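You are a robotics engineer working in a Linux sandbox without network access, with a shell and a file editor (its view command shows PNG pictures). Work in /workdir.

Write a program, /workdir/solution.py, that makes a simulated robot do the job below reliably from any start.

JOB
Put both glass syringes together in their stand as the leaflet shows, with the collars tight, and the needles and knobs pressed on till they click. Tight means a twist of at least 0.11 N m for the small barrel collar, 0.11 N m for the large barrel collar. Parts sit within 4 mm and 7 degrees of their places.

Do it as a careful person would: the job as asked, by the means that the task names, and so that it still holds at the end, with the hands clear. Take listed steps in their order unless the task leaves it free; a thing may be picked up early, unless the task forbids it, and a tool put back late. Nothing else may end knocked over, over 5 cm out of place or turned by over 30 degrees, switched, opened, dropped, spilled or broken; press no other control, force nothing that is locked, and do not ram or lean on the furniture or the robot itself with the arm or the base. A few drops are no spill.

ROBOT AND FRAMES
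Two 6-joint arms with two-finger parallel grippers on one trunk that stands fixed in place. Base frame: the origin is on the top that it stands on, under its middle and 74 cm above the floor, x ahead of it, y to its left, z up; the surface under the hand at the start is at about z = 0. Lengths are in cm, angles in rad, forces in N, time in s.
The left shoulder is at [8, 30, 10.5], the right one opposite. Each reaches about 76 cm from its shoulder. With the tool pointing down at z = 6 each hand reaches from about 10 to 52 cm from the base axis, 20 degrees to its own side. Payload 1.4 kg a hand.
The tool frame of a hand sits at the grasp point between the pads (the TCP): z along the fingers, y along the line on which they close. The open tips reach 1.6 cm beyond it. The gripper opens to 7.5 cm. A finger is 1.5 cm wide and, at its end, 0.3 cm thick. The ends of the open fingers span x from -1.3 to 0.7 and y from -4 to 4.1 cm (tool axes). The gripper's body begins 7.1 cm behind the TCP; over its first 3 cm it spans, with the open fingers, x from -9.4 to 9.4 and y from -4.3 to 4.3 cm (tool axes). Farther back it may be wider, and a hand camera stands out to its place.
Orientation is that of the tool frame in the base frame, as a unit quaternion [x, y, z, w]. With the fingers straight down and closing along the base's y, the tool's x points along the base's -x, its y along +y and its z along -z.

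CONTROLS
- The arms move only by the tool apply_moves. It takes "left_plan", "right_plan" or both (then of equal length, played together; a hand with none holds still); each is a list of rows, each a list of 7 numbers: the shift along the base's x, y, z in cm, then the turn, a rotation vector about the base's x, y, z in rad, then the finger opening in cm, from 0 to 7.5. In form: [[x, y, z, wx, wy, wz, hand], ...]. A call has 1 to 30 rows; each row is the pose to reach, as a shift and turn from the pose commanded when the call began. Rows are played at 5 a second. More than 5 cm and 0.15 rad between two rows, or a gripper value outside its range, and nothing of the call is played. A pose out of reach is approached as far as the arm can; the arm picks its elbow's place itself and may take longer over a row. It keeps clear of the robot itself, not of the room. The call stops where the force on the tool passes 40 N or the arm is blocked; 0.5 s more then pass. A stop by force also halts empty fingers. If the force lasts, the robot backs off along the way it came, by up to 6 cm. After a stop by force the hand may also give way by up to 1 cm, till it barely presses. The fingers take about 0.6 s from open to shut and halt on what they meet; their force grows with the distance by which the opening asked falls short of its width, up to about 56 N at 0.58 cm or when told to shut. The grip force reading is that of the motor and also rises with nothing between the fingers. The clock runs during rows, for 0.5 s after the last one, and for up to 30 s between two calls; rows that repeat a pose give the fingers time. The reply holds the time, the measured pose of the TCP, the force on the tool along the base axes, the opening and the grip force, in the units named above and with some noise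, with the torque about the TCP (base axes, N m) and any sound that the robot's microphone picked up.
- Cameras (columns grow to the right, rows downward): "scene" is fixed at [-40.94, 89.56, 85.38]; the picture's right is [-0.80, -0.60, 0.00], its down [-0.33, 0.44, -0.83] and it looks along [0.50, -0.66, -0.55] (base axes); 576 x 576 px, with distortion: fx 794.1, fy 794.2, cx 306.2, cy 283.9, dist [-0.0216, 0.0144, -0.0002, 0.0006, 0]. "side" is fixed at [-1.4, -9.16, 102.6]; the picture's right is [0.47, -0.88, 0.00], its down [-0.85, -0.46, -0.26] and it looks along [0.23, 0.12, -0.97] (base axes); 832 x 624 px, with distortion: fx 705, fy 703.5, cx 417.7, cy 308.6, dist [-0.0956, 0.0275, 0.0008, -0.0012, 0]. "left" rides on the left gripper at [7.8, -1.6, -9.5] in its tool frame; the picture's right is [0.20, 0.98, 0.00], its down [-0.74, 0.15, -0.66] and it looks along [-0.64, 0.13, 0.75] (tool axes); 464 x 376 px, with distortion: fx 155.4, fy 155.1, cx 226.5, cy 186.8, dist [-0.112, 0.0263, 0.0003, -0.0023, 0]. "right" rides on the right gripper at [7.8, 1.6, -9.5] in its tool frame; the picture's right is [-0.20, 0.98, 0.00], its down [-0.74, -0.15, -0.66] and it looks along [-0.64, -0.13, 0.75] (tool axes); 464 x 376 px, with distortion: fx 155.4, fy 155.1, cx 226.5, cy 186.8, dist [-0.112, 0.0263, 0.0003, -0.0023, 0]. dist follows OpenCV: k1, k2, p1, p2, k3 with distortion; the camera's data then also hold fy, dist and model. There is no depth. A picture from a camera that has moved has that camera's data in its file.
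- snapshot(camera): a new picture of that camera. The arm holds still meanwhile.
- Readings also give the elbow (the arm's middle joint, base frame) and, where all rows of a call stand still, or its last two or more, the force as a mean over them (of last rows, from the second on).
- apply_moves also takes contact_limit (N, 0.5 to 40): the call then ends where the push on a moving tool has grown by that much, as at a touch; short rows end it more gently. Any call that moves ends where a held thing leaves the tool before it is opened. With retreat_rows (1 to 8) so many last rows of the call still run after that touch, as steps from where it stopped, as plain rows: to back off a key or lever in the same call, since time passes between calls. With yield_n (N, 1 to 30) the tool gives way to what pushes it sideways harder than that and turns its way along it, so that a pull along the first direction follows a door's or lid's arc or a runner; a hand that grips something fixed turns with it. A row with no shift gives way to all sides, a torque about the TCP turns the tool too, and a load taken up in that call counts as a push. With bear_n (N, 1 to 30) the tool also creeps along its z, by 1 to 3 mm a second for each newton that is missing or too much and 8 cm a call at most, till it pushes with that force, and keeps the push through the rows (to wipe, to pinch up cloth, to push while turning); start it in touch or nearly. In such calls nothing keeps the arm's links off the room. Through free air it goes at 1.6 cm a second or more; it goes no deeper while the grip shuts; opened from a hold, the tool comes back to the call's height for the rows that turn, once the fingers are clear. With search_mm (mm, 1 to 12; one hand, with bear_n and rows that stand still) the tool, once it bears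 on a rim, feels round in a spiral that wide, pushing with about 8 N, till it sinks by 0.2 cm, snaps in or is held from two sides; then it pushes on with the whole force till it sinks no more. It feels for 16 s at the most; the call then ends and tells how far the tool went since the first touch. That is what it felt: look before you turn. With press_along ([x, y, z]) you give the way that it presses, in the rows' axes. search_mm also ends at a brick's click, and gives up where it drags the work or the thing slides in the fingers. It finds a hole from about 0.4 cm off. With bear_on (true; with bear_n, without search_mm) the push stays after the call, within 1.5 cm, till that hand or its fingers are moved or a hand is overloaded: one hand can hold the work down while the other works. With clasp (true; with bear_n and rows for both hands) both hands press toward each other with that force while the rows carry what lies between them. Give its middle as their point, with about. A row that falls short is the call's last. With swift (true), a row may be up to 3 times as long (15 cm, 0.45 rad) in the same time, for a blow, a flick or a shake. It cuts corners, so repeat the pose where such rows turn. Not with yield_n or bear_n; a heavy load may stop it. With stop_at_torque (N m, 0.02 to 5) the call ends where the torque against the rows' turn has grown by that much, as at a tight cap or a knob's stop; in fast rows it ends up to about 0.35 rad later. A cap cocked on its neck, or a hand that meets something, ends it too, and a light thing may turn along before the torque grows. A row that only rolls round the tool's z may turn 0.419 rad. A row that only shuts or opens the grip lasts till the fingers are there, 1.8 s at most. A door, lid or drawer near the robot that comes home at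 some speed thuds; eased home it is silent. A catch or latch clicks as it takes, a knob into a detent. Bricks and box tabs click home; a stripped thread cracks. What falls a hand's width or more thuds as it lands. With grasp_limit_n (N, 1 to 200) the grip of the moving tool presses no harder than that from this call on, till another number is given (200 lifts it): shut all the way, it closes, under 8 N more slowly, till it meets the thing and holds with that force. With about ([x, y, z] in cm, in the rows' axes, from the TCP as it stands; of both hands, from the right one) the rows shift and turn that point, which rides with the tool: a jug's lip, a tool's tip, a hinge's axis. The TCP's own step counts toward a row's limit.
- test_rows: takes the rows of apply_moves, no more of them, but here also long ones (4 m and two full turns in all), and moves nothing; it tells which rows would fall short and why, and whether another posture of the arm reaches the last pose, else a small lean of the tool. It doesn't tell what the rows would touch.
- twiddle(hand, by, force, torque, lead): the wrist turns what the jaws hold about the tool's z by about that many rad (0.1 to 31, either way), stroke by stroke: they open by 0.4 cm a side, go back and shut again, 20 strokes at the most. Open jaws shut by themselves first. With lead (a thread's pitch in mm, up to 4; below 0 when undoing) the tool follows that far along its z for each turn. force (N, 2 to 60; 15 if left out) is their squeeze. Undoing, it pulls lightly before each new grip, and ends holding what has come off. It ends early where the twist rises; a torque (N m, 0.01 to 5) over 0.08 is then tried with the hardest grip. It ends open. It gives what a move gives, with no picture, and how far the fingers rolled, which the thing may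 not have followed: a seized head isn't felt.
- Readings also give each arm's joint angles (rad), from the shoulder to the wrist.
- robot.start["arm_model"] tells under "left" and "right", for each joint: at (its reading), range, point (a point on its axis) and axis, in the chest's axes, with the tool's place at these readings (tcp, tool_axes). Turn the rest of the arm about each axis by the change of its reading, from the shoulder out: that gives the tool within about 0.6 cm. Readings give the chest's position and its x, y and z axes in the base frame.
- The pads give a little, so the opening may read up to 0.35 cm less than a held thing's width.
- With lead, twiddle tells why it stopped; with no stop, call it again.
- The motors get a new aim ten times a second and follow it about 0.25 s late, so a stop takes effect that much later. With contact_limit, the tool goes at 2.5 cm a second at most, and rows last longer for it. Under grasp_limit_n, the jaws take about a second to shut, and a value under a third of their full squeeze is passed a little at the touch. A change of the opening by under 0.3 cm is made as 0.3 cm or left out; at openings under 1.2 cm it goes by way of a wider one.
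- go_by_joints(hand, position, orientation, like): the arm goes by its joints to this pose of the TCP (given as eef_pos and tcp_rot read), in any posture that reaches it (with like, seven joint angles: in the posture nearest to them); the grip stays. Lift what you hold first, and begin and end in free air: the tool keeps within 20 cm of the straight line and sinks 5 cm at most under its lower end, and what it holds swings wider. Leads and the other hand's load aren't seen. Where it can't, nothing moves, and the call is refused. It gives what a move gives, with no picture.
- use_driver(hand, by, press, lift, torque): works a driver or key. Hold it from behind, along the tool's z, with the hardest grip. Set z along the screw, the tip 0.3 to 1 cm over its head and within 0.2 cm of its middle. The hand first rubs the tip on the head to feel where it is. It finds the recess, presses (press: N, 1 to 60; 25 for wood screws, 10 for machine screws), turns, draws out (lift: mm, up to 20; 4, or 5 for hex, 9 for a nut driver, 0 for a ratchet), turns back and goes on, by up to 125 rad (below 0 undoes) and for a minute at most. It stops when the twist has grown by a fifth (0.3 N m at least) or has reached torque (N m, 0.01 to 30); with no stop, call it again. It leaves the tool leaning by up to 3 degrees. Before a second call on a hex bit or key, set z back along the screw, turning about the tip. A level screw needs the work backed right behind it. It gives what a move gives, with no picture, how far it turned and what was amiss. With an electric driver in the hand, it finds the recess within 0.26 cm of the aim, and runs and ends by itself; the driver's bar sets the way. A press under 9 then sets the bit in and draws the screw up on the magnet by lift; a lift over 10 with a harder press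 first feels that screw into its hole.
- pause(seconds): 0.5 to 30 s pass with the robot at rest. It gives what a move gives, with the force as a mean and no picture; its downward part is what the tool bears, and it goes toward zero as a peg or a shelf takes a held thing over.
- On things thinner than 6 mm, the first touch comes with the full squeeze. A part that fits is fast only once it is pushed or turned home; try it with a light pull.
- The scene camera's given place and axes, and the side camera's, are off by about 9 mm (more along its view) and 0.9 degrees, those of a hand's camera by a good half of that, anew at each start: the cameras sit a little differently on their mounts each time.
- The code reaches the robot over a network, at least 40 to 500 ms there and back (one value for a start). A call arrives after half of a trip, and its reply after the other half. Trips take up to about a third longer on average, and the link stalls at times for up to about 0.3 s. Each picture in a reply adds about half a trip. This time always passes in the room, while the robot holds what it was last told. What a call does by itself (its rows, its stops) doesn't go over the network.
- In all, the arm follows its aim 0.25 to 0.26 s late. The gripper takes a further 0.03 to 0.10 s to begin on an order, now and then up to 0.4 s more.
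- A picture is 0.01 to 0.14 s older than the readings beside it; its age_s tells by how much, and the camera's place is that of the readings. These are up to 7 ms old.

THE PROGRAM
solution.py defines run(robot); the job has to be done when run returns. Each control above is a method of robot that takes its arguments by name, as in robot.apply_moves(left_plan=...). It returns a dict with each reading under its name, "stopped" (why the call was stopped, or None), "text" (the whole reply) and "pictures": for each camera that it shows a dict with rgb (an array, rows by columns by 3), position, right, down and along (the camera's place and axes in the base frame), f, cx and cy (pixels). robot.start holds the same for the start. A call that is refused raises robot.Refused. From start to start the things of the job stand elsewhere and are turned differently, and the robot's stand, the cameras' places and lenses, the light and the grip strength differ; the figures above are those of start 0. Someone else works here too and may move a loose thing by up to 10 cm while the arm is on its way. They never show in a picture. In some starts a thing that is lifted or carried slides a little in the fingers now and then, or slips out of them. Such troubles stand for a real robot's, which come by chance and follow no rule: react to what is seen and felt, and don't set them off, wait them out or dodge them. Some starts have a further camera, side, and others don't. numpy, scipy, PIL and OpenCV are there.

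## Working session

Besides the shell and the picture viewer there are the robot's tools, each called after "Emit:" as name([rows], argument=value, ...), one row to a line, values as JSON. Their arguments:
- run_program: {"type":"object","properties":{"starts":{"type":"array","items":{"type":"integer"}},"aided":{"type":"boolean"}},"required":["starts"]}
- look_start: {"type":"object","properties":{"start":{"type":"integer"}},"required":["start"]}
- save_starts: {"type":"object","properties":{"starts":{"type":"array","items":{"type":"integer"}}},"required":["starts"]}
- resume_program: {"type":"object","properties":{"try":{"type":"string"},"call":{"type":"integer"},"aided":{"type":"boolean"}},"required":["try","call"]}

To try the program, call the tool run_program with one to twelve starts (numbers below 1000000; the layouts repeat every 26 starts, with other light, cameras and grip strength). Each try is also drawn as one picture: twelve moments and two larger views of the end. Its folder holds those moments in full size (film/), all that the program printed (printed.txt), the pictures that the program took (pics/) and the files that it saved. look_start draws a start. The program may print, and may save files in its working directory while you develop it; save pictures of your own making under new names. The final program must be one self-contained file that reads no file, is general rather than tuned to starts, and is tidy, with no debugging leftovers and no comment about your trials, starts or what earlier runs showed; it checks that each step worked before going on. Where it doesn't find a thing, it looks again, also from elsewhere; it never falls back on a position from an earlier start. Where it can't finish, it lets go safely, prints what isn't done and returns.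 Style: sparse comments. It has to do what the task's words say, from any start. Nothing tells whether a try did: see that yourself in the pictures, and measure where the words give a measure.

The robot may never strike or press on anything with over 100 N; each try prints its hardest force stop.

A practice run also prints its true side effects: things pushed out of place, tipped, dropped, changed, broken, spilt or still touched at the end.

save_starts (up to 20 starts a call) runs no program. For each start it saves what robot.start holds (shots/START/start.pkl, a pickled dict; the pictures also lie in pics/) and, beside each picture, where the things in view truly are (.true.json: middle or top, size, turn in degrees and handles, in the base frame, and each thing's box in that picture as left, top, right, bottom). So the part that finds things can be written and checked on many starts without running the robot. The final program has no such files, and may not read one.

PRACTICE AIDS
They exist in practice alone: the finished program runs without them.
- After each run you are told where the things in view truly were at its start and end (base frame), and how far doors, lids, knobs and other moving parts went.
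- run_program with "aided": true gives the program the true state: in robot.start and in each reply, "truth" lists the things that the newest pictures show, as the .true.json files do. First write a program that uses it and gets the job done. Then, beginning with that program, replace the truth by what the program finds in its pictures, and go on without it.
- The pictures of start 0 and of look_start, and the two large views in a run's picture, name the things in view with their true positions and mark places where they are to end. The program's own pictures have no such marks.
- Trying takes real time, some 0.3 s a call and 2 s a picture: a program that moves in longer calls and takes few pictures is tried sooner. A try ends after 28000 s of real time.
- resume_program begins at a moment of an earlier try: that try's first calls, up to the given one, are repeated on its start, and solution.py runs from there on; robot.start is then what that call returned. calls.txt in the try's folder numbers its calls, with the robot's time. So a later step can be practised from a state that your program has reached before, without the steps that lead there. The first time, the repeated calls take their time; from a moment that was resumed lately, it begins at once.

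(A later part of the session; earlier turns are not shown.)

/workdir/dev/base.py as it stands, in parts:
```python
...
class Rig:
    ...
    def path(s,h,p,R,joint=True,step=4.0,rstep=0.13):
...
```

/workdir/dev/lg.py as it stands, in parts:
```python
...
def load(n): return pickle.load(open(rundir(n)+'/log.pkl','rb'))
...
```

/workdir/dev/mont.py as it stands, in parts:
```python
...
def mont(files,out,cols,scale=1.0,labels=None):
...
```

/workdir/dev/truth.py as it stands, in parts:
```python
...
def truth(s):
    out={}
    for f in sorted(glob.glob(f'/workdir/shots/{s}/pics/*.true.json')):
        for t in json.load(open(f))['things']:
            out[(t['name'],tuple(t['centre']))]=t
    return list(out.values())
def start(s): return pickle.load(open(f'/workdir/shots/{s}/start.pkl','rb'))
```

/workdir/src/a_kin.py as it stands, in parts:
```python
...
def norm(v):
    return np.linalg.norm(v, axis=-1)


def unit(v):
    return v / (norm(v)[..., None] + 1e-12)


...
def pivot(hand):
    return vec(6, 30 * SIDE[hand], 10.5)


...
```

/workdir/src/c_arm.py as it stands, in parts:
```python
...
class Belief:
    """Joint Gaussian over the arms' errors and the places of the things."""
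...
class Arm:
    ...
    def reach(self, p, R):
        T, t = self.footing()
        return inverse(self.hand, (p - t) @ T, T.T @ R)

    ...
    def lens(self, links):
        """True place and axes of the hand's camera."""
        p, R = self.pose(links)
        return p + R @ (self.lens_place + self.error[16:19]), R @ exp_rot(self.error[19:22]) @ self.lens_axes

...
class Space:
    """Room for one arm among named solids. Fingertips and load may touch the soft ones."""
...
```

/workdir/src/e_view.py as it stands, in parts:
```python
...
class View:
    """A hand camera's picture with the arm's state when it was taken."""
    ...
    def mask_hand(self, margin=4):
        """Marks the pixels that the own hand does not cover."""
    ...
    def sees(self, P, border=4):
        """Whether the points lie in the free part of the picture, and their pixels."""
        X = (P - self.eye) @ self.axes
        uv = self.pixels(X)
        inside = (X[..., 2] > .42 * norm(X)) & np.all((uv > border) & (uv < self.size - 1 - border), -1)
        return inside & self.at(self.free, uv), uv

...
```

```bash
cd /workdir; cat dev/lib.py dev/survey1.py dev/sift1.py dev/feas3.py dev/mock.py dev/truth.py; cat dev/edge.py dev/fit1.py dev/fing2.py
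```

```text
import sys,pickle,time,glob,os;sys.path.insert(0,'/workdir/dev')
for f in sorted(glob.glob('/workdir/src/*.py')): exec(compile(open(f).read(),f,'exec'))
from mont import mont
from truth import truth
np.set_printoptions(precision=2,suppress=True,linewidth=200)
def load_survey(run):
    start,V=pickle.load(open('/workdir/runs/%s/survey.pkl'%run,'rb'));b=Belief();arms={h:Arm(h,b,start) for h in SIDE};out=[]
    for v in V:
        a=arms[v['hand']];a.motors,a.play,a.width=v['motors'],v['play'],v['width'];out.append(View(v['picture'],a))
    return b,arms,out,start
def show(v,P=(),sc=2,gam=.8,col=(0,0,255),im=None):
    if im is None: im=cv2.resize((255*(v.rgb[...,::-1]/255.)**gam).astype(np.uint8),None,fx=sc,fy=sc,interpolation=cv2.INTER_CUBIC)
    if len(P):
      for u in v.project(np.array(P)):
        if abs(u).max()<2000: cv2.circle(im,tuple(np.round(((u+.5)*sc-.5)*8).astype(int).tolist()),6,col,-1,cv2.LINE_AA,3)
    return im
import sys,pickle,time; sys.path.insert(0,'/workdir/dev')
from base import guard
for f in('a_kin','b_space','c_arm','f_rig'): exec(open('/workdir/src/%s.py'%f).read())
class Scene:
    def __init__(s,b,wall): s.wall=wall
    def solids(s,without=()): return {'table':np.array([box(30,0,-20,0,200,200)]),'things':np.array([box(43,0,0,12,23,80),box(12,0,0,12,12,19)]),'walls':np.array([box(0,s.wall-50,0,200,200,50),box(103,0,0,200,50,200)])}
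def View(picture,arm,other): return dict(picture=picture,hand=arm.hand,motors=arm.motors_of(picture),play=arm.play,width=arm.width,other=(other.motors,other.play,other.width))
def run(robot):
    guard(900);g=Rig(robot);out=[];t0=time.time()
    for h,arm in g.arms.items(): out.append(View(robot.start['pictures'][h],arm,g.arms[OTHER[h]]))
    for arm in g.arms.values():
        g.follow(arm,arm.links-np.linspace(.1,1,10)[:,None]*vec(0,.45,0,0,0,0),3);g.park(arm)
    for h,arm in g.arms.items():
        for b,r,z,tilt,off in((0,27,23,36,-8),(14,37,24,38,35),(35,28,21,28,0),(68,34,21,27,22),(44,39,25,45,-35),(20,31,24,40,-30)):
            turn=-SIDE[h]*b*DEG;v=arm.reach(pivot(h)*[1,1,0]+vec(r*math.cos(turn),r*math.sin(turn),z),aim(turn-SIDE[h]*off*DEG,tilt*DEG))
            gap=g.space(arm).gap(v[None])[0]
            if gap<1: print(h,b,gap,(v/DEG).round());continue
            g.travel(arm,v);out.append(g.snapshot(arm))
        g.park(arm)
    pickle.dump((robot.start,out),open('survey.pkl','wb'));print(len(out),'%.0f'%(time.time()-t0))
from lib import *
print(cv2.__version__)
for st in(26,28,32,46,48):
    b,arms,V,start=load_survey('017_start%d'%st);t=time.time();S=cv2.SIFT_create(contrastThreshold=.02);F=[]
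    for v in V:
        v.mask_hand(12);g=cv2.cvtColor(v.rgb,cv2.COLOR_RGB2GRAY);g=np.clip(g*(200./np.percentile(g,90)),0,255).astype(np.uint8);k,d=S.detectAndCompute(g,v.free.astype(np.uint8));d=np.sqrt(d/d.sum(1,keepdims=True));F.append((v.bearings(np.array([x.pt for x in k])),d))
    M=[]
    for i,j in itertools.combinations(range(len(V)),2):
        D=F[i][1]@F[j][1].T;a=D.argmax(1);s=np.sort(D,1)[:,-2:];ok=(D.argmax(0)[a]==np.arange(len(a)))&(1-s[:,1]<.6*(1-s[:,0]))
        M+=[(i,j,*F[i][0][k],*F[j][0][a[k]]) for k in np.flatnonzero(ok)]
    M=np.array(M);I,J=M[:,0].astype(int),M[:,1].astype(int);x0,H0=b.x.copy(),np.linalg.inv(b.P)
    for sig in(5,4,3,2,1.5,1,.7,.5,.4,.3,.3):
        for v in V: v.place()
        E=np.array([v.eye for v in V]);A=np.array([v.axes for v in V]);K=np.array([v.jacobian() for v in V])
        u=(A[I]@M[:,2:5,None])[...,0];w=(A[J]@M[:,5:8,None])[...,0];d=E[J]-E[I];n=np.cross(u,w);sc=np.hypot(norm(np.cross(d,u)),norm(np.cross(d,w)))/1.414
        r=(d*n).sum(1)/sc;Ji=np.c_[-n,np.cross(u,np.cross(w,d))];Jj=np.c_[n,np.cross(w,np.cross(d,u))]
        G=(np.einsum('na,nab->nb',Ji,K[I])+np.einsum('na,nab->nb',Jj,K[J]))/sc[:,None];s=sig*DEG;wt=1/(1+(r/s)**2/2)**2/(s*s*4)
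        H=H0+G.T@(G*wt[:,None]);b.x+=np.linalg.solve(H,H0@(x0-b.x)-G.T@(wt*r))
    P=np.linalg.inv(H);inl=abs(r)<.5*DEG
    print(st,[len(f[0]) for f in F],len(M),inl.sum(),'cross',(inl&np.array([V[i].arm is not V[j].arm for i,j in zip(I,J)])).sum(),'rms %.2f'%(r[inl].std()/DEG),'%.1fs'%(time.time()-t))
    for k in(3,9): C=K[k]@P@K[k].T;print('   sd',np.sqrt(np.diag(C))/[1,1,1,DEG,DEG,DEG],V[k].arm.error[:6]/DEG,V[k].arm.error[6:9])
    ims=[]
    for v in V:
        v.place();T=[t for t in truth(st%26) if 'block' in t['name'] or 'stand' in t['name']];Pn=[]
        for t in T:
            z=1.3 if 'stand' in t['name'] else t['size'][2];c=np.array([[-1,-1],[1,-1],[1,1],[-1,1],[-1,-1]])*t['size'][:2]/2
            for a_,b_ in zip(c,c[1:]): Pn+=[rot(2,t['yaw']*DEG)@vec(*(a_+(b_-a_)*k),z)+vec(*t['centre'][:2],0) for k in np.linspace(0,1,12)]
        Pn=np.array(Pn);im=show(v,Pn[v.sees(Pn)[0]],1);im[~v.free]//=2;ims.append(im[::-1,::-1])
    if st==46: mont(ims[2:],'v/a.png',4,1)
import sys,time;sys.path.insert(0,'/workdir/dev')
from truth import truth
exec(open('/workdir/src/a_kin.py').read()+open('/workdir/src/b_space.py').read())
np.set_printoptions(precision=1,suppress=True,linewidth=200)
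STAND=[box(0,0,0,1.3,11,5),box(0,0,9,9.6,10.5,2.25),cylinder(9.2,0,1.3,9,.6),cylinder(-9.2,0,1.3,9,.6),cylinder(-5,0,9.6,11.8,1.9),cylinder(5,0,9.6,11.8,1.9)]
def world(n):
    T=truth(n);W={}
    for i,t in enumerate(T):
        P=vec(*t['centre'][:2],t['yaw']*DEG);k=t['name']
        if 'stand' in k: W['stand']=placed(STAND,P);sp=P
        elif 'block' in k: W[k]=placed([box(0,0,0,t['size'][2],t['size'][0]/2,t['size'][1]/2)],P)
        elif 'leaflet' in k: W[k]=placed([box(0,(-9.65+z*.577+9.65)/2,z,z+4,21,(19.3-z*.577)/2) for z in range(0,26,4)],P)
        else: W[k+str(i)]=placed([cylinder(0,0,*t['foot_top_z'],.3 if 'plunger' in k else t['size'][0]/2)],P)
    return W,sp,T
def gap(h,p,R,op,W,soft=(),load=np.zeros((0,4))):
    q=inverse(h,p,R);m=np.nan_to_num(np.minimum(q-JOINT_LOW[h],JOINT_HIGH[h]-q).min(-1),nan=-9)
    out=np.full(m.shape,-9.);ok=m>MARG
    if not ok.any(): return out,q
    S=body(h,q[ok],op,load);A=np.vstack(list(W.values()));sf=np.concatenate([[k in soft]*len(v) for k,v in W.items()])
    G=solid_gaps(S[...,:3],A)-S[...,3:];tip=np.r_[np.ones(len(load),bool),TIPS,np.zeros(S.shape[1]-len(load)-len(TIPS),bool)]
    G[:,tip[:,None]&sf]=9;t=S[...,2]-S[...,3]
    if 'table' in soft: t[:,tip]=9
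    out[ok]=np.minimum.reduce([G.min((1,2)),t.min(1),own_gap(h,q[ok],S)-.7]);return out,q
MARG=.08
if __name__=='__main__':
  for n in range(26):
    W,sp,T=world(n);W={k:v for k,v in W.items() if 'syringe' not in k and 'needle' not in k.replace('needle block','') and 'collar' not in k}
    res=[]
    for size,d,top,rod,r in(('small',-5,16,19.1,1),('large',5,17.2,20.3,1.2)):
        c=vec(*sp[:2],0)+d*rot(2,sp[2])[:,0];W[size]=np.array([cylinder(*c[:2],8.6,top,r),cylinder(*c[:2],top-.5,top+.8,r+.4),cylinder(*c[:2],top,rod,.25)])
    t0=time.time()
    for size,d,top,rod,r in(('small',-5,16,19.1,1),('large',5,17.2,20.3,1.2)):
        c=vec(*sp[:2],0)+d*rot(2,sp[2])[:,0];best=(-9,)
        H=np.arange(0,360,7.5)*DEG
        for h in SIDE:
            o=OTHER[h];TT=np.array([20,27,35,43,50])*DEG;R=aim(H,TT[:,None]);gt,qt=gap(o,c+UP*(top+.3)-.8*R[...,2],R,4.6,W,(size,))
            if gt.max()<.5: continue
            okt=gt>.5;St=body(o,qt[okt],4.6)[:,~np.r_[TIPS,np.zeros(N_HAND+N_ARM-len(TIPS),bool)]]
            TH=np.array([52,60,70,80,90])*DEG;R=aim(H[::2],TH[:,None]);gh,qh=gap(h,c+UP*13.4-.8*R[...,2],R,3.6,W,(size,'stand'))
            for i,j in zip(*np.nonzero(gh>.3)):
                Sh=body(h,qh[i,j],2*r)[~np.r_[TIPS,np.zeros(N_HAND+N_ARM-len(TIPS),bool)]];g=np.zeros(gt.shape,bool);g[okt]=mutual_gap(St,Sh)>1.5
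                g&=abs(wrap(H-H[::2][j]))>70*DEG
                for k in range(len(TT)):
                    x=np.r_[g[k],g[k],False];e=np.flatnonzero(np.diff(np.r_[False,x].astype(int)));L=(e[1::2]-e[::2]-1)*7.5
                    if len(L) and min(L.max(),70)+min(gh[i,j],1.5)>best[0]: best=(min(L.max(),70)+min(gh[i,j],1.5),'%s hold %s th%d hd%d(%+d) gap %.1f turn th%d span %d'%(size,h,TH[i]/DEG+.5,H[::2][j]/DEG,wrap(H[::2][j]-bearing(h,c))/DEG,gh[i,j],TT[k]/DEG+.5,L.max()))
        res.append(best[-1])
    print(n,res,'%.1fs'%(time.time()-t0))
import sys;sys.path.insert(0,'/workdir/dev')
from base import *
from truth import truth,start
class Mock:
    class Refused(Exception): pass
    def __init__(s,n):
        s.start=dict(start(n));s.start['truth']=s.T=truth(n);s.st={k:v for k,v in s.start.items() if k!='pictures'};s.st['stopped']=None;s.st['text']='';s.n=0;s.rows=0
    def apply_moves(s,**k):
        s.n+=1
        for h in SG:
            P=k.get(h+'_plan')
            if not P: continue
            assert len(P)<=30;s.rows+=len(P)
            P=np.array(P);d=np.diff(np.vstack([np.zeros(7),P]),axis=0);assert np.linalg.norm(d[:,:3],axis=1).max()<5
            p=np.array(s.st[h+'_eef_pos'])+P[-1,:3];R=rv(P[-1,3:6])@Rot.from_quat(s.st[h+'_tcp_rot']).as_matrix();q=ik(h,p,R)
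            if margin(h,q)<0: print('MOCK out of reach',h,p,q)
            if q is None: continue
            s.st[h+'_eef_pos']=p.tolist();s.st[h+'_tcp_rot']=Rot.from_matrix(R).as_quat().tolist();g=SG[h]
            s.st[h+'_joint angles']=[-g*q[0],q[1],0,q[2],q[3],g*q[4]+math.pi/2,g*q[5]];s.st[h+'_opening']=P[-1,6]
        return dict(s.st)
    def pause(s,**k): return dict(s.st)
    def snapshot(s,camera): return dict(text='',truth=s.T,pictures={camera:dict(s.start['pictures'].get(camera,s.start['pictures']['scene']))})
if __name__=='__main__':
    import os,importlib.util
    sp=importlib.util.spec_from_file_location('sol',sys.argv[1]);m=importlib.util.module_from_spec(sp);sp.loader.exec_module(m);os.chdir('/tmp')
    for n in sys.argv[2:]:
        r=Mock(int(n));t=time.time();m.run(r);print('start',n,'calls',r.n,'rows',r.rows,'%.1fs'%(time.time()-t))
import json,glob,pickle,numpy as np
def truth(s):
    out={}
    for f in sorted(glob.glob(f'/workdir/shots/{s}/pics/*.true.json')):
        for t in json.load(open(f))['things']:
            out[(t['name'],tuple(t['centre']))]=t
    return list(out.values())
def start(s): return pickle.load(open(f'/workdir/shots/{s}/start.pkl','rb'))
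from cam import *
# solids: ('box',x,y,z0,z1,hx,hy,yaw) / ('cyl',x,y,z0,z1,r) / ('hole',x,y,z,r)
def place(solids,x,y,yaw):
    c,s=math.cos(yaw),math.sin(yaw);o=[]
    for k in solids:
        t=(k[0],x+c*k[1]-s*k[2],y+s*k[1]+c*k[2])+tuple(k[3:])
        o.append(t[:7]+(t[7]+yaw,) if k[0]=='box' else t)
    return o
def outline(solids,eye,ds=0.5,ref=None):
    P=[];T=[];ok=[]
    def line(a,b,vis,n):
        t=(np.arange(n)+.5)/n;P.append(a+np.outer(t,b-a));T.append(np.tile(unit(b-a),(n,1)));ok.append(np.full(n,vis))
    def circle(x,y,z,r,n,vis):
        a=np.arange(n)*2*np.pi/n;N=np.c_[np.cos(a),np.sin(a),0*a]
        p=N*r+[x,y,z];P.append(p);T.append(np.c_[-N[:,1],N[:,0],0*a]);ok.append(vis|(((eye-p)*N).sum(1)>0))
    for i,k in enumerate(solids):
        kr=k if ref is None else ref[i]
        if k[0]=='box':
            A=Rz(k[7]);c=np.array([k[1],k[2],(k[3]+k[4])/2]);h=np.array([k[5],k[6],(k[4]-k[3])/2]);e=A.T@(eye-c)
            hr=np.array([kr[5],kr[6],(kr[4]-kr[3])/2])
            for a in range(3):
                b,d=(a+1)%3,(a+2)%3
                for sb in(-1,1):
                    for sd in(-1,1):
                        v=np.zeros(3);v[b]=sb*h[b];v[d]=sd*h[d];u=np.zeros(3);u[a]=max(h[a]-.2,.01)
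                        line(c+A@(v-u),c+A@(v+u),sb*e[b]>h[b] or sd*e[d]>h[d],max(1,int(2*hr[a]/ds)))
        elif k[0]=='cyl':
            _,x,y,z0,z1,r=k;d=eye[:2]-[x,y];L=np.linalg.norm(d);n=max(12,int(2*np.pi*kr[5]/ds*1.5))
            for sg in(-1,1):
                a=math.atan2(d[1],d[0])+sg*math.acos(min(1,r/L));p=np.array([x+r*math.cos(a),y+r*math.sin(a),0])
                line(p+Z*z0,p+Z*z1,L>r,max(2,int((kr[4]-kr[3])/ds*1.5)))
            circle(x,y,z1,r,n,eye[2]>z1);circle(x,y,z0,r,n,eye[2]<z0)
        else:
            _,x,y,z,r=k;circle(x,y,z,r,max(12,int(2*np.pi*kr[4]/ds*1.5)),True);ok[-1]&=eye[2]>z
    return np.vstack(P),np.vstack(T),np.concatenate(ok)
def hidden(P,eye,solids,eps=0.04):
    d=eye-P;hid=np.zeros(len(P),bool);dz=np.where(abs(d[:,2])<1e-9,1e-9,d[:,2])
    for k in solids:
        if k[0]=='hole': continue
        a,b=(k[3]+eps-P[:,2])/dz,(k[4]-eps-P[:,2])/dz;t0=np.maximum(np.minimum(a,b),0);t1=np.minimum(np.maximum(a,b),1)
        o=P[:,:2]-k[1:3]
        if k[0]=='box':
            A=Rz(k[7])[:2,:2];o=o@A;e=d[:,:2]@A;e=np.where(abs(e)<1e-9,1e-9,e);h=np.array(k[5:7])-eps
            a,b=(-h-o)/e,(h-o)/e;t0=np.maximum(t0,np.minimum(a,b).max(1));t1=np.minimum(t1,np.maximum(a,b).min(1))
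        else:
            e=d[:,:2];A=(e*e).sum(1)+1e-12;B=(o*e).sum(1);q=B*B-A*((o*o).sum(1)-(k[5]-eps)**2);s=np.sqrt(np.maximum(q,0))
            t0=np.maximum(t0,(-B-s)/A);t1=np.minimum(t1,(-B+s)/A)
        hid|=t1>t0
    return hid
def prep(c):
    if not hasattr(c,'im'):
        im=cv2.GaussianBlur(c.rgb.astype(np.float32),(0,0),0.6);c.im=im
    return c.im
def profile(c,uv,n,R,step=0.5):
    im=prep(c);off=np.arange(-R-1,R+1.01,step);t=np.c_[-n[:,1],n[:,0]];S=0
    for k in(-1,0,1):
        m=(uv[:,None]+k*t[:,None]+off[None,:,None]*n[:,None]).astype(np.float32)
        S=S+cv2.remap(im,m[...,0],m[...,1],cv2.INTER_CUBIC,borderMode=cv2.BORDER_REPLICATE)/3
    return off,S
def peaks(c,uv,n,R,K=4):
    off,S=profile(c,uv,n,R)
    G=S[:,2:]-S[:,:-2];G=np.sqrt((G*G).mean(2)+2*G.var(2));off=off[1:-1]
    a,b,d=G[:,:-2],G[:,1:-1],G[:,2:];pk=(b>a)&(b>=d)
    pos=off[1:-1]+0.25*(a-d)/np.minimum(a-2*b+d,-1e-6)
    st=np.where(pk,b,0);idx=np.argsort(-st,1)[:,:K]
    return np.take_along_axis(pos,idx,1),np.take_along_axis(st,idx,1)
def normals(c,P,T):
    uv=c.proj(P);t=c.proj(P+0.02*T)-uv;t/=np.linalg.norm(t,axis=1,keepdims=True)+1e-9
    return uv,np.c_[-t[:,1],t[:,0]]
def inview(c,P,uv,m=4):
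    X=(P-c.p)@c.R
    return (X[:,2]>1)&(X[:,2]>0.4*np.linalg.norm(X,axis=1))&(uv[:,0]>m)&(uv[:,0]<c.w-m)&(uv[:,1]>m)&(uv[:,1]<c.h-m)
def draw(c,P,sc=3,col=(0,0,255),im=None,gam=1):
    if im is None: im=cv2.resize((255*(c.rgb[...,::-1]/255.)**gam).astype(np.uint8),None,fx=sc,fy=sc,interpolation=cv2.INTER_CUBIC)
    for u in c.proj(P): cv2.circle(im,tuple(np.round(((u+.5)*sc-.5)*8).astype(int).tolist()),7,col,-1,cv2.LINE_AA,3)
    return im
import sys;sys.path.insert(0,'/workdir/dev')
from lg import *
from edge import *
from truth import truth
G=dict(bx=11,by=5,bz=1.2,tx=10.5,ty=2,t0=9.3,t1=9.8,px=9,pr=.6,sx=5,r1=1.55,r2=1.75,h1=1.05,h2=1.25,k1=1.1,k2=1.3)
def stand(G):
    return [('box',0,0,0,G['bz'],G['bx'],G['by'],0),('box',0,0,G['t0'],G['t1'],G['tx'],G['ty'],0),('cyl',G['px'],0,G['bz'],G['t0'],G['pr']),('cyl',-G['px'],0,G['bz'],G['t0'],G['pr']),
     ('cyl',-G['sx'],0,G['t1'],11.8,G['r1']),('cyl',G['sx'],0,G['t1'],11.8,G['r2']),('hole',-G['sx'],0,11.8,G['h1']),('hole',G['sx'],0,11.8,G['h2'])]
def scene(G,T):
    S=[]
    for t in T:
        x,y=t['centre'][:2];a=t['yaw']*D
        if 'stand' in t['name']: S+=place(stand(G),x,y,a)
        if 'block' in t['name']: S+=place([('box',0,0,0,t['size'][2],t['size'][0]/2,t['size'][1]/2,0)],x,y,a)
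    return S
def gmask(c):
    g=cv2.GaussianBlur(c.rgb.max(2),(0,0),1)<62
    n,l=cv2.connectedComponents(g.astype(np.uint8));m=(l==l[-3,c.w//2])&g
    return cv2.dilate(m.astype(np.uint8),np.ones((7,7)))>0
def moved(c,d):
    import copy;o=copy.copy(c);o.p=c.p+d[:3];o.R=rv(d[3:])@c.R;return o
def samples(c,S):
    P,T,ok=outline(S,c.p);ok&=~hidden(P,c.p,S);uv,n=normals(c,P,T);ok&=inview(c,P,uv)
    i=np.clip(uv.round().astype(int),0,[c.w-1,c.h-1]);ok&=~c.mask[i[:,1],i[:,0]]
    return P[ok],uv[ok],n[ok],ok
def assign(pos,st,r,sig):
    w=np.minimum(st,25)/25*(st>3)*np.exp(-.5*((pos-r[:,None])/sig)**2);s=w.sum(1)
    return (w*pos).sum(1)/(s+1e-9),s/(s+0.15)
def fit(c,S):
    prep(c);c0=c
    P,uv,n,_=samples(c,S)
    gx=cv2.Sobel(cv2.GaussianBlur(c.im,(0,0),1.2),-1,1,0)/8;gy=cv2.Sobel(cv2.GaussianBlur(c.im,(0,0),1.2),-1,0,1)/8
    best=(-1,)
    for a in np.arange(-7,7.1,1):
      for b in np.arange(-7,7.1,1):
       for e in (-4,-2,0,2,4):
        d=np.r_[0,0,0,c.R@[a*D,b*D,e*D]];u=np.clip(moved(c,d).proj(P).round().astype(int),0,[c.w-1,c.h-1])
        g=gx[u[:,1],u[:,0]]*n[:,:1]+gy[u[:,1],u[:,0]]*n[:,1:];s=np.minimum(np.abs(g).mean(1),10).sum()
        if s>best[0]: best=(s,d)
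    c=moved(c,best[1])
    for R,sigs in((10,(5,4,3,2.5)),(6,(2.5,2,1.5,1.2)),(3,(1,.8,.7,.7))):
        P,uv,n,_=samples(c,S);pos,st=peaks(c,uv,n,R)
        J=np.array([((moved(c,e*1e-3).proj(P)-uv)*n).sum(1)*1e3 for e in np.eye(6)]).T;d=np.zeros(6)
        for sig in np.repeat(sigs,3):
            y,w=assign(pos,st,J@d,sig);d=np.linalg.solve(J.T@(J*w[:,None])+np.diag([1,1,1,100,100,100])*sig**2,J.T@(w*y))
        c=moved(c,d)
    c.q=w.mean();c.rms=math.sqrt((w*(y-J@d)**2).sum()/w.sum())
    return c
if __name__=='__main__':
    T=truth(4);S=scene(G,T);ims=[];out=[]
    for p in pics(5)+pics(6):
        if p['tag']!='stand': continue
        c0=Cam(p);c0.mask=gmask(c0);c=fit(c0,S);out.append(c)
        print(p['cam'],p['i'],c.p-c0.p,logR(c.R@c0.R.T)/D,'%.2f %.2f'%(c.q,c.rms))
        ims.append(draw(c,samples(c,S)[0])[::-1,::-1])
    pickle.dump(out,open('v/cams.pkl','wb'))
    mont([ims[i][300:] for i in(1,3,5,8)],'v/a.png',2,.7)
from fing1 import *
from truth import start
M=pickle.load(open('v/mounts.pkl','rb'))
C=[]
for st in M:
    for p in getpics('008_start%d'%st):
        if p['tag']=='grip': c=toolcam(p);c.key=(st,c.hand);prep(c);C.append(c)
m={(st,h):M[st][h][0].copy() for st in M for h in SG};keys=list(m)
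SEG=[('far',{1:3,-1:6},[-.55,0,1.4],[-4.3,0,-4.]),('out',{1:-1,-1:3},[.9,1.8,-4.4],[.9,.65,-1.6]),('out2',{1:-1,-1:6},[.9,.45,-.6],[.7,.2,1.2]),('top',{1:-1},[.8,2.2,-6.8],[.8,2.18,-5.2]),
 ('wrist l',{0:-1},[-3.12,2.56,-10.08],[-3.2,2.6,-8.83]),('wrist r',{0:-1},[-4.15,-2.78,-8.8],[-3.84,-2.77,-9.93]),('rail',{0:6},[-.05,-.44,-7.1],[-.13,-2.77,-7.07]),
 ('bar',{1:3},[.64,-2.41,-6.41],[.58,-3.2,-6.42]),('tip',{1:3},[.45,.1,1.6],[.05,.05,1.6])]
E=np.array([[s[2],s[3]] for s in SEG],float);E0=E.copy()
def pts(c,E):
    P=[];T=[];W=[]
    for i,s in enumerate(SEG):
      for k,op in s[1].items():
        if c.op<op: continue
        n=max(3,int(np.linalg.norm(E0[i,1]-E0[i,0])*3));t=np.linspace(0,1,n);f=np.array([1,SG[c.hand]*(k or 1),1])
        P.append((E[i,0]+np.outer(t,E[i,1]-E[i,0])+[0,abs(k)*c.op/2,0])*f);T.append(np.tile(unit(E[i,1]-E[i,0])*f*f[1],(n,1)));W+=[(i,x,f[1],k) for x in t]
    return np.vstack(P),np.vstack(T),np.array(W)
def step_edges(c,uv,n,R):
    off,S=profile(c,uv,n,R);S=S.max(2);G=(S[:,2:]-S[:,:-2]);G=np.where(S[:,:-2]<130,G,0);off=off[1:-1]
    a,b,d=G[:,:-2],G[:,1:-1],G[:,2:];pk=(b>a)&(b>=d);pos=off[1:-1]+.25*(a-d)/np.minimum(a-2*b+d,-1e-6);st=np.where(pk,b,0);idx=np.argsort(-st,1)[:,:3]
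    return np.take_along_axis(pos,idx,1),np.take_along_axis(st,idx,1)*(np.take_along_axis(st,idx,1)>10)
nE=E.size;N=nE+7*len(keys);bias={k:0. for k in keys}
for it,(R,sig) in enumerate([(8,3),(6,2),(5,1.5),(4,1),(3,.7),(3,.5),(3,.4),(3,.4),(3,.4)]):
    dat=[]
    for c in C:
        setm(c,m[c.key]);P,T,W=pts(c,E);uv,n=normals(c,P,T);pos,stg=step_edges(c,uv,n,R);pos=pos-bias[c.key];J=np.zeros((len(P),N));k=nE+7*keys.index(c.key)
        J[:,k:k+6]=np.array([((moved(c,e*1e-3).proj(P)-uv)*n).sum(1)*1e3 for e in np.eye(6)]).T;J[:,k+6]=1;g=-J[:,k:k+3].copy();g[:,1]*=W[:,2]
        for r,(i,t,_,_) in enumerate(W): i=int(i);J[r,6*i:6*i+3]=g[r]*(1-t);J[r,6*i+3:6*i+6]=g[r]*t
        dat.append((J,pos,stg,W,np.full(len(P),c.op)))
    J,pos,stg,W,ops=[np.concatenate(x) for x in zip(*dat)];d=np.zeros(N)
    H0=np.zeros((N,N));b0=np.zeros(N);pr=np.full(E.shape,1/.5**2)
    pr[0,:,1]=1/.01**2;pr[-1,:,2]=1/.05**2
    H0[:nE,:nE]=np.diag(pr.ravel());b0[:nE]=(pr*(E0-E)).ravel()
    for k,key in enumerate(keys):
        mu,Cv=M[key[0]][key[1]];Iv=np.linalg.inv(Cv+np.diag(np.r_[[.03**2]*3,[(.05*D)**2]*3]));s=slice(nE+7*k,nE+7*k+6);H0[s,s]=Iv;b0[s]=Iv@(mu-m[key]);H0[s.stop,s.stop]=100;b0[s.stop]=-100*bias[key]
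    for k in range(4):
        y,w=assign(pos,stg,J@d,sig);ww=w/(sig**2*3);d=np.linalg.solve(H0+J.T@(J*ww[:,None]),b0+J.T@(ww*y))
    E=E+d[:nE].reshape(E.shape)
    for k,key in enumerate(keys): m[key]=m[key]+d[nE+7*k:nE+7*k+6];bias[key]+=d[nE+7*k+6]
r=y-J@d
for i,s in enumerate(SEG):
    print(s[0],E[i].ravel(),end=' ')
    for f in s[1]: k=(W[:,0]==i)&(W[:,3]==f);print('| w %.2f rms %.2f'%(w[k].mean(),np.sqrt((w*r*r)[k].sum()/w[k].sum())),[round(float(np.average(r[kk],weights=w[kk])),2) for o in(7.5,4,2,0) for kk in[k&(abs(ops-o)<.3)] if kk.any()],end=' ')
    print()
for key in keys: print(key,m[key]/[1,1,1,D,D,D],(m[key]-M[key[0]][key[1]][0])/[1,1,1,D,D,D],round(bias[key],2))
pickle.dump((SEG,E,m),open('v/fing.pkl','wb'))
ims=[draw(setm(c,m[c.key]),pts(c,E)[0],gam=.6)[::-1,::-1][:780,240:1200] for c in C]
mont([ims[i] for i in(0,12,16,20)],'v/a.png',2,.9)
```

```bash
cd /workdir; ls runs shots/0 shots/0/pics; python3 - <<'E'
import json
d=json.load(open('shots/0/pics/000_scene.true.json'))
print(json.dumps(d)[:3500])
E
for i in $(seq 0 25); do ls shots/$i/pics | grep -c side.png; done | tr '\n' ' '
```

```text
runs:
003_start5
004_start4
005_start4
006_start4
007_start13
007_start25
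007_start4
008_start13
008_start25
008_start4
009_start4
010_start4
011_start4
012_start4
013_start4
014_start4
015_start4
016_start4
016_start5
017_start26
017_start28
017_start29
017_start32
017_start36
017_start45
017_start46
017_start48

shots/0:
pics
start.pkl

shots/0/pics:
000_left.json
000_left.png
000_left.true.json
000_right.json
000_right.png
000_right.true.json
000_scene.json
000_scene.png
000_scene.true.json
000_side.json
000_side.png
000_side.true.json
{"time_s": 0.0, "things": [{"name": "syringe stand", "centre": [11.4, 13.0, 5.9], "size": [22.0, 10.0, 11.8], "yaw": 177.0, "tilt": 0, "foot_top_z": [0.0, 11.8], "box": [288, 323, 421, 452]}, {"name": "small syringe barrel", "centre": [34.7, 39.1, 4.1], "size": [2.0, 2.0, 7.4], "yaw": -74.0, "tilt": 180, "foot_top_z": [0.4, 7.8], "box": [108, 386, 126, 418]}, {"name": "small syringe plunger", "centre": [34.0, -9.6, 5.2], "size": [1.5, 1.5, 9.2], "yaw": -103.0, "tilt": 0, "foot_top_z": [0.6, 9.8], "box": [317, 246, 324, 286]}, {"name": "large syringe barrel", "centre": [37.5, 29.5, 4.7], "size": [2.4, 2.4, 8.6], "yaw": -74.0, "tilt": 180, "foot_top_z": [0.4, 9.0], "box": [142, 341, 162, 378]}, {"name": "large syringe plunger", "centre": [31.8, -19.3, 5.8], "size": [1.9, 1.9, 10.4], "yaw": -103.0, "tilt": 0, "foot_top_z": [0.6, 11.0], "box": [354, 224, 365, 269]}, {"name": "capped syringe needle", "centre": [24.4, 30.2, 3.8], "size": [0.8, 0.8, 6.3], "yaw": -113.0, "tilt": 180, "foot_top_z": [0.6, 6.9], "box": [206, 391, 212, 407]}, {"name": "small barrel collar", "centre": [20.7, -11.4, 0.7], "size": [2.8, 2.8, 1.3], "yaw": -62.0, "tilt": 180, "foot_top_z": [0.0, 1.3], "box": [376, 302, 391, 317]}, {"name": "thumb knob", "centre": [41.0, -13.3, 0.8], "size": [2.4, 2.4, 1.6], "yaw": 22.0, "tilt": 0, "foot_top_z":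 [0.0, 1.6], "box": [298, 261, 310, 272]}, {"name": "capped syringe needle", "centre": [22.0, 24.7, 3.8], "size": [0.8, 0.8, 6.3], "yaw": -113.0, "tilt": 180, "foot_top_z": [0.6, 6.9], "box": [243, 379, 249, 395]}, {"name": "large barrel collar", "centre": [13.5, -8.1, 0.7], "size": [3.2, 3.2, 1.3], "yaw": -57.0, "tilt": 180, "foot_top_z": [0.0, 1.3], "box": [397, 324, 416, 341]}, {"name": "thumb knob", "centre": [30.1, -27.3, 0.8], "size": [2.4, 2.4, 1.6], "yaw": -23.0, "tilt": 0, "foot_top_z": [0.0, 1.6], "box": [383, 250, 395, 261]}, {"name": "barrel block", "centre": [36.1, 34.3, 1.7], "size": [16.0, 5.0, 3.4], "yaw": -74.0, "tilt": 0, "foot_top_z": [0.0, 3.4], "box": [94, 358, 178, 446]}, {"name": "needle block", "centre": [23.2, 27.5, 2.2], "size": [12.0, 5.0, 4.4], "yaw": -113.0, "tilt": 0, "foot_top_z": [0.0, 4.4], "box": [185, 380, 258, 444]}, {"name": "plunger block", "centre": [32.9, -14.5, 0.8], "size": [16.0, 5.0, 1.6], "yaw": -103.0, "tilt": 0, "foot_top_z": [0.0, 1.6], "box": [301, 256, 378, 302]}, {"name": "leaflet", "centre": [56.1, -2.0, 13.3], "size": [42.0, 19.3, 26.5], "yaw": -90.0, "tilt": 0, "foot_top_z": [0.0, 26.5], "box": [112, 105, 312, 336]}]}
1 1 1 1 1 1 1 1 1 1 1 1 1 1 1 1 1 1 1 1 1 1 1 1 1 1 
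```

```bash
cd /workdir; cat dev/mont.py; python3 - <<'E'
import sys;sys.path.insert(0,'dev')
from truth import start
from mont import mont
import cv2
ims=[]
for n in (0,2,9,10):
    s=start(n);print(n,list(s['pictures']))
    for c in('scene','side'):
        if c in s['pictures']: ims.append(cv2.resize(s['pictures'][c]['rgb'][...,::-1],(560,480)))
mont(ims,'v/a.png',4,.85)
for n in range(26): print(n,list(start(n)['pictures']),end=' ')
E
```

```text
import cv2,sys,numpy as np,os
def mont(files,out,cols,scale=1.0,labels=None):
    ims=[]
    for i,f in enumerate(files):
        im=cv2.imread(f) if isinstance(f,str) else f
        if im is None: continue
        im=cv2.resize(im,None,fx=scale,fy=scale,interpolation=cv2.INTER_AREA if scale<1 else cv2.INTER_CUBIC)
        if labels: cv2.putText(im,str(labels[i]),(4,18),0,0.6,(0,255,255),2)
        ims.append(im)
    h=max(i.shape[0] for i in ims);w=max(i.shape[1] for i in ims)
    rows=(len(ims)+cols-1)//cols
    o=np.zeros((rows*h,cols*w,3),np.uint8)
    for k,im in enumerate(ims):
        o[k//cols*h:k//cols*h+im.shape[0],k%cols*w:k%cols*w+im.shape[1]]=im
    cv2.imwrite(out,o)
0 ['scene', 'right', 'left', 'side']
2 ['scene', 'right', 'left', 'side']
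9 ['scene', 'right', 'left', 'side']
10 ['scene', 'right', 'left', 'side']
0 ['scene', 'right', 'left', 'side'] 1 ['scene', 'right', 'left', 'side'] 2 ['scene', 'right', 'left', 'side'] 3 ['scene', 'right', 'left', 'side'] 4 ['scene', 'right', 'left', 'side'] 5 ['scene', 'right', 'left', 'side'] 6 ['scene', 'right', 'left', 'side'] 7 ['scene', 'right', 'left', 'side'] 8 ['scene', 'right', 'left', 'side'] 9 ['scene', 'right', 'left', 'side'] 10 ['scene', 'right', 'left', 'side'] 11 ['scene', 'right', 'left', 'side'] 12 ['scene', 'right', 'left', 'side'] 13 ['scene', 'right', 'left', 'side'] 14 ['scene', 'right', 'left', 'side'] 15 ['scene', 'right', 'left', 'side'] 16 ['scene', 'right', 'left', 'side'] 17 ['scene', 'right', 'left', 'side'] 18 ['scene', 'right', 'left', 'side'] 19 ['scene', 'right', 'left', 'side'] 20 ['scene', 'right', 'left', 'side'] 21 ['scene', 'right', 'left', 'side'] 22 ['scene', 'right', 'left', 'side'] 23 ['scene', 'right', 'left', 'side'] 24 ['scene', 'right', 'left', 'side'] 25 ['scene', 'right', 'left', 'side'] 
```

View /workdir/v/a.png

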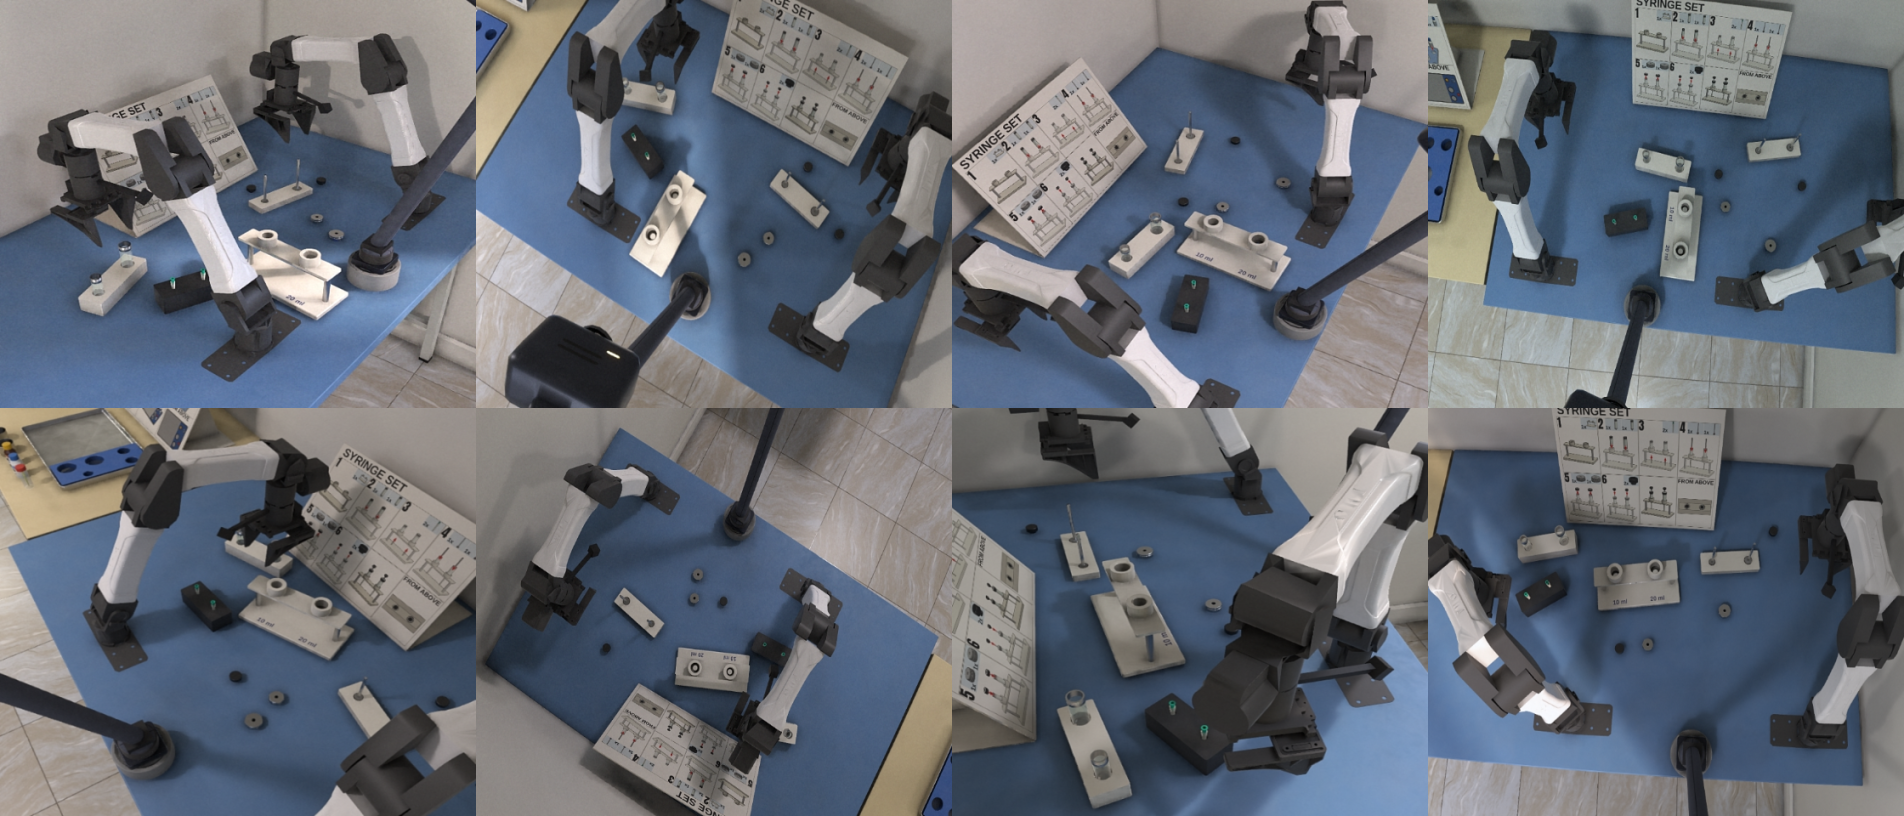

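```bash
cd /workdir; cat dev/tab.py | head -30; cat > dev/nbv.py <<'E'
from lib import *
from truth import start
import collections
A=collections.defaultdict(list)
for n in range(26):
    for t in truth(n): A[t['name']].append(t['centre'][:2]+[t['yaw']])
for k,v in A.items(): v=np.array(v);print(k,len(v),v.min(0),v.max(0))
s=start(0);b=Belief();arms={h:Arm(h,b,s) for h in SIDE}
X,Y=np.meshgrid(np.arange(2,58,2.),np.arange(-58,52,2.));G=np.c_[X.ravel(),Y.ravel(),0*X.ravel()]
sol={'table':np.array([box(30,0,-20,0,200,200)]),'things':np.array([box(43,0,0,12,23,80),box(12,0,0,12,12,19)]),'walls':np.array([box(0,-42-50,0,200,200,50),box(103,0,0,200,50,200),box(95,0,0,16,50,200)])}
C=[]
for h,arm in arms.items():
    v=View(s['pictures'][h],arm);v.mask_hand(6)
    L=np.array(list(itertools.product(np.arange(-45,91,15),(22,27,32,37,42),(17,19,21,23),(10,15,20,27),np.arange(-90,91,22.5))))
    turn=-SIDE[h]*L[:,0]*DEG;q=arm.reach(pivot(h)*[1,1,0]+np.c_[L[:,1]*np.cos(turn),L[:,1]*np.sin(turn),L[:,2]],aim(turn-SIDE[h]*L[:,4]*DEG,L[:,3]*DEG))
    g=np.concatenate([Space(arm,sol).gap(x,leeway=.06) for x in np.array_split(q,20)]);print(h,(g>2.5).sum())
    for l,x in zip(L[g>2.5],q[g>2.5]):
        v.eye,v.axes=arm.lens(x);ok=v.sees(G,12)[0];d=G-v.eye
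        C.append((h,l,ok*np.minimum(1,(33/norm(d))**2),unit(d),x))
W=np.array([c[2] for c in C]);Dn=np.array([c[3] for c in C]);seen=np.zeros(len(G));nov=np.ones(W.shape)
for k in range(14):
    gain=(np.exp(-seen)*(1-np.exp(-W*nov))).sum(1);gain*=np.array([c[0]==('left','right')[k%2] for c in C]);i=gain.argmax();seen+=W[i]*nov[i]
    nov*=1-(W[i]>0)*.8*np.exp(-(norm(Dn-Dn[i])/.4)**2);print(C[i][0],C[i][1],(C[i][4]/DEG).round(),'%.0f'%gain[i],np.percentile(seen,[1,5,25,50]))
for r in seen.reshape(X.shape).T[::-2]: print(''.join(str(min(9,int(x*2))) for x in r[::-1]))
E
cd dev; timeout 200 python3 nbv.py
```

```text
import sys;sys.path.insert(0,'/workdir/dev')
from truth import *
from cam import *
from mont import mont
xs=np.arange(-20,100,.5);ys=np.arange(-100,100,.5);P=np.stack([*np.meshgrid(xs,ys,indexing='ij'),np.zeros((len(xs),len(ys)))],-1);ims=[]
for n in range(26):
    s=start(n);B=np.zeros(P.shape[:2],bool);seen=B.copy()
    for k in('scene','side'):
        if k not in s['pictures']: continue
        c=Cam(s['pictures'][k]);uv=c.proj(P).astype(np.float32);im=cv2.remap(c.rgb,uv[...,0],uv[...,1],cv2.INTER_LINEAR).astype(float)
        X=(P-c.p)@c.R;ok=X[...,2]>.6*np.linalg.norm(X,axis=-1)
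        B|=(im[...,2]>1.35*im[...,0]+5)&(im[...,2]>50)&ok;seen|=(im.sum(2)>0)&ok
    B=cv2.morphologyEx(B.astype(np.uint8),cv2.MORPH_OPEN,np.ones((5,5)))>0;i,j=np.nonzero(B)
    print(n,'x',xs[i.min()],xs[i.max()],'y',ys[j.min()],ys[j.max()],end=' | ')
    im=np.dstack([B*255,seen*110,seen*110]).astype(np.uint8)[::-1,::-1].copy();cv2.putText(im,str(n),(5,30),0,1,(255,255,255),2)
    for y in(30,-30): cv2.circle(im,(int((100-y)*2),int((100-6)*2)),6,(0,0,255),-1)
    ims.append(im)
mont(ims,'/workdir/v/a.png',5,.6)
syringe stand 26 [  11.4  -18.4 -176. ] [ 42.1  17.5 179. ]
small syringe barrel 26 [  34.7    3.1 -115. ] [ 45.8  49.8 -55. ]
small syringe plunger 26 [  31.1  -45.2 -117. ] [ 46.5  -0.9 -66. ]
large syringe barrel 26 [  35.7   -6.8 -115. ] [ 47.3  40.1 -55. ]
large syringe plunger 26 [  30.1  -54.7 -117. ] [ 48.3 -10.7 -66. ]
capped syringe needle 52 [  12.9   -4.2 -122. ] [ 35.2  43.9 -55. ]
small barrel collar 26 [  15.   -32.8 -125. ] [ 37.4  12.1 -59. ]
thumb knob 52 [   5.6  -54.5 -155. ] [ 55.4  19.4 179. ]
large barrel collar 26 [  13.5  -40.5 -126. ] [ 39.8  -0.3 -51. ]
barrel block 26 [  36.1   -1.8 -115. ] [ 46.4  45.  -55. ]
needle block 26 [  14.4   -1.2 -122. ] [ 33.6  41.4 -55. ]
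plunger block 26 [  32.  -50. -117.] [ 46.3  -5.8 -66. ]
leaflet 23 [ 54.9 -19.1 -95. ] [ 63.2  23.4 -84. ]
left 2560
right 1662
left [ 90.   22.   17.   27.  -67.5] [-99. -15. 107.  81.  26.  75.] 419 [0.  0.  0.  0.3]
right [ 0.  22.  19.  27.  22.5] [ -4. -23. 109.  70.  12.  24.] 262 [0.   0.   0.35 0.65]
left [-15.   22.   17.   27.   67.5] [ 24. -15. 107.  81. -26. -75.] 181 [0.   0.   0.56 0.95]
right [ 75.  27.  19.  10. -45.] [ 73.   2.  87.  84.  -7. -42.] 123 [0.1  0.26 0.7  1.19]
left [45.  42.  19.  20.  22.5] [-44.  29.  52.  80.  -8. -22.] 81 [0.2  0.29 0.86 1.39]
right [  0.   32.   17.   15.  -67.5] [  0.  10.  82.  82. -14. -67.] 69 [0.25 0.36 1.   1.59]
left [-15.   22.   17.   10.  -67.5] [ 18. -10. 102.  83.   9.  64.] 72 [0.28 0.61 1.19 1.82]
right [45.  42.  17.  15.  22.5] [45. 33. 50. 83.  6. 22.] 36 [0.34 0.62 1.33 1.99]
left [15.  32.  17.  15.  67.5] [-15.  10.  82.  82. -14. -67.] 30 [0.34 0.65 1.42 2.22]
right [  0.   22.   19.   10.  -22.5] [ -1.  -9.  97.  83.  -4. -21.] 27 [0.44 0.76 1.5  2.32]
left [-30.   32.   17.   10.  -67.5] [32. 12. 80. 84.  9. 65.] 20 [0.44 0.76 1.7  2.43]
right [ 90.   22.   17.   10.  -67.5] [ 87. -10. 102.  83.  -9. -64.] 20 [0.44 0.81 1.82 2.51]
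left [-30.   37.   17.   27.   67.5] [ 35.  18.  73.  80. -26. -71.] 12 [0.44 0.82 1.9  2.7 ]
right [ 15.   22.   17.   10.  -67.5] [ 12. -10. 102.  83.  -9. -64.] 12 [0.57 0.86 1.95 2.81]
3333333333332223333332333433333333343333332222211111111
3444444444433333344433444455444444444444333332222121111
4555555555554544455555555566655555555544444433332222211
5566665666665555446666666676776665546655454444433222221
5567777666766665555577777777777755557666555554443332222
6677778666776655556568888888888666667666666555544333221
3577778866676666567677688888766776666877666655544322211
3446668886678777777788879999776577777887776655544431111
3344457786689777767778888997766668787788775554433221111
3444555688777788888668878778888755665577766554433221111
2344445666777688888888876666776665566556566554432221111
3334444466556668888888666666657665556655454444332221111
3333344444555446688866666666665556554554443322222111110
2223333443334443344455555666664444433354432111111111000
```

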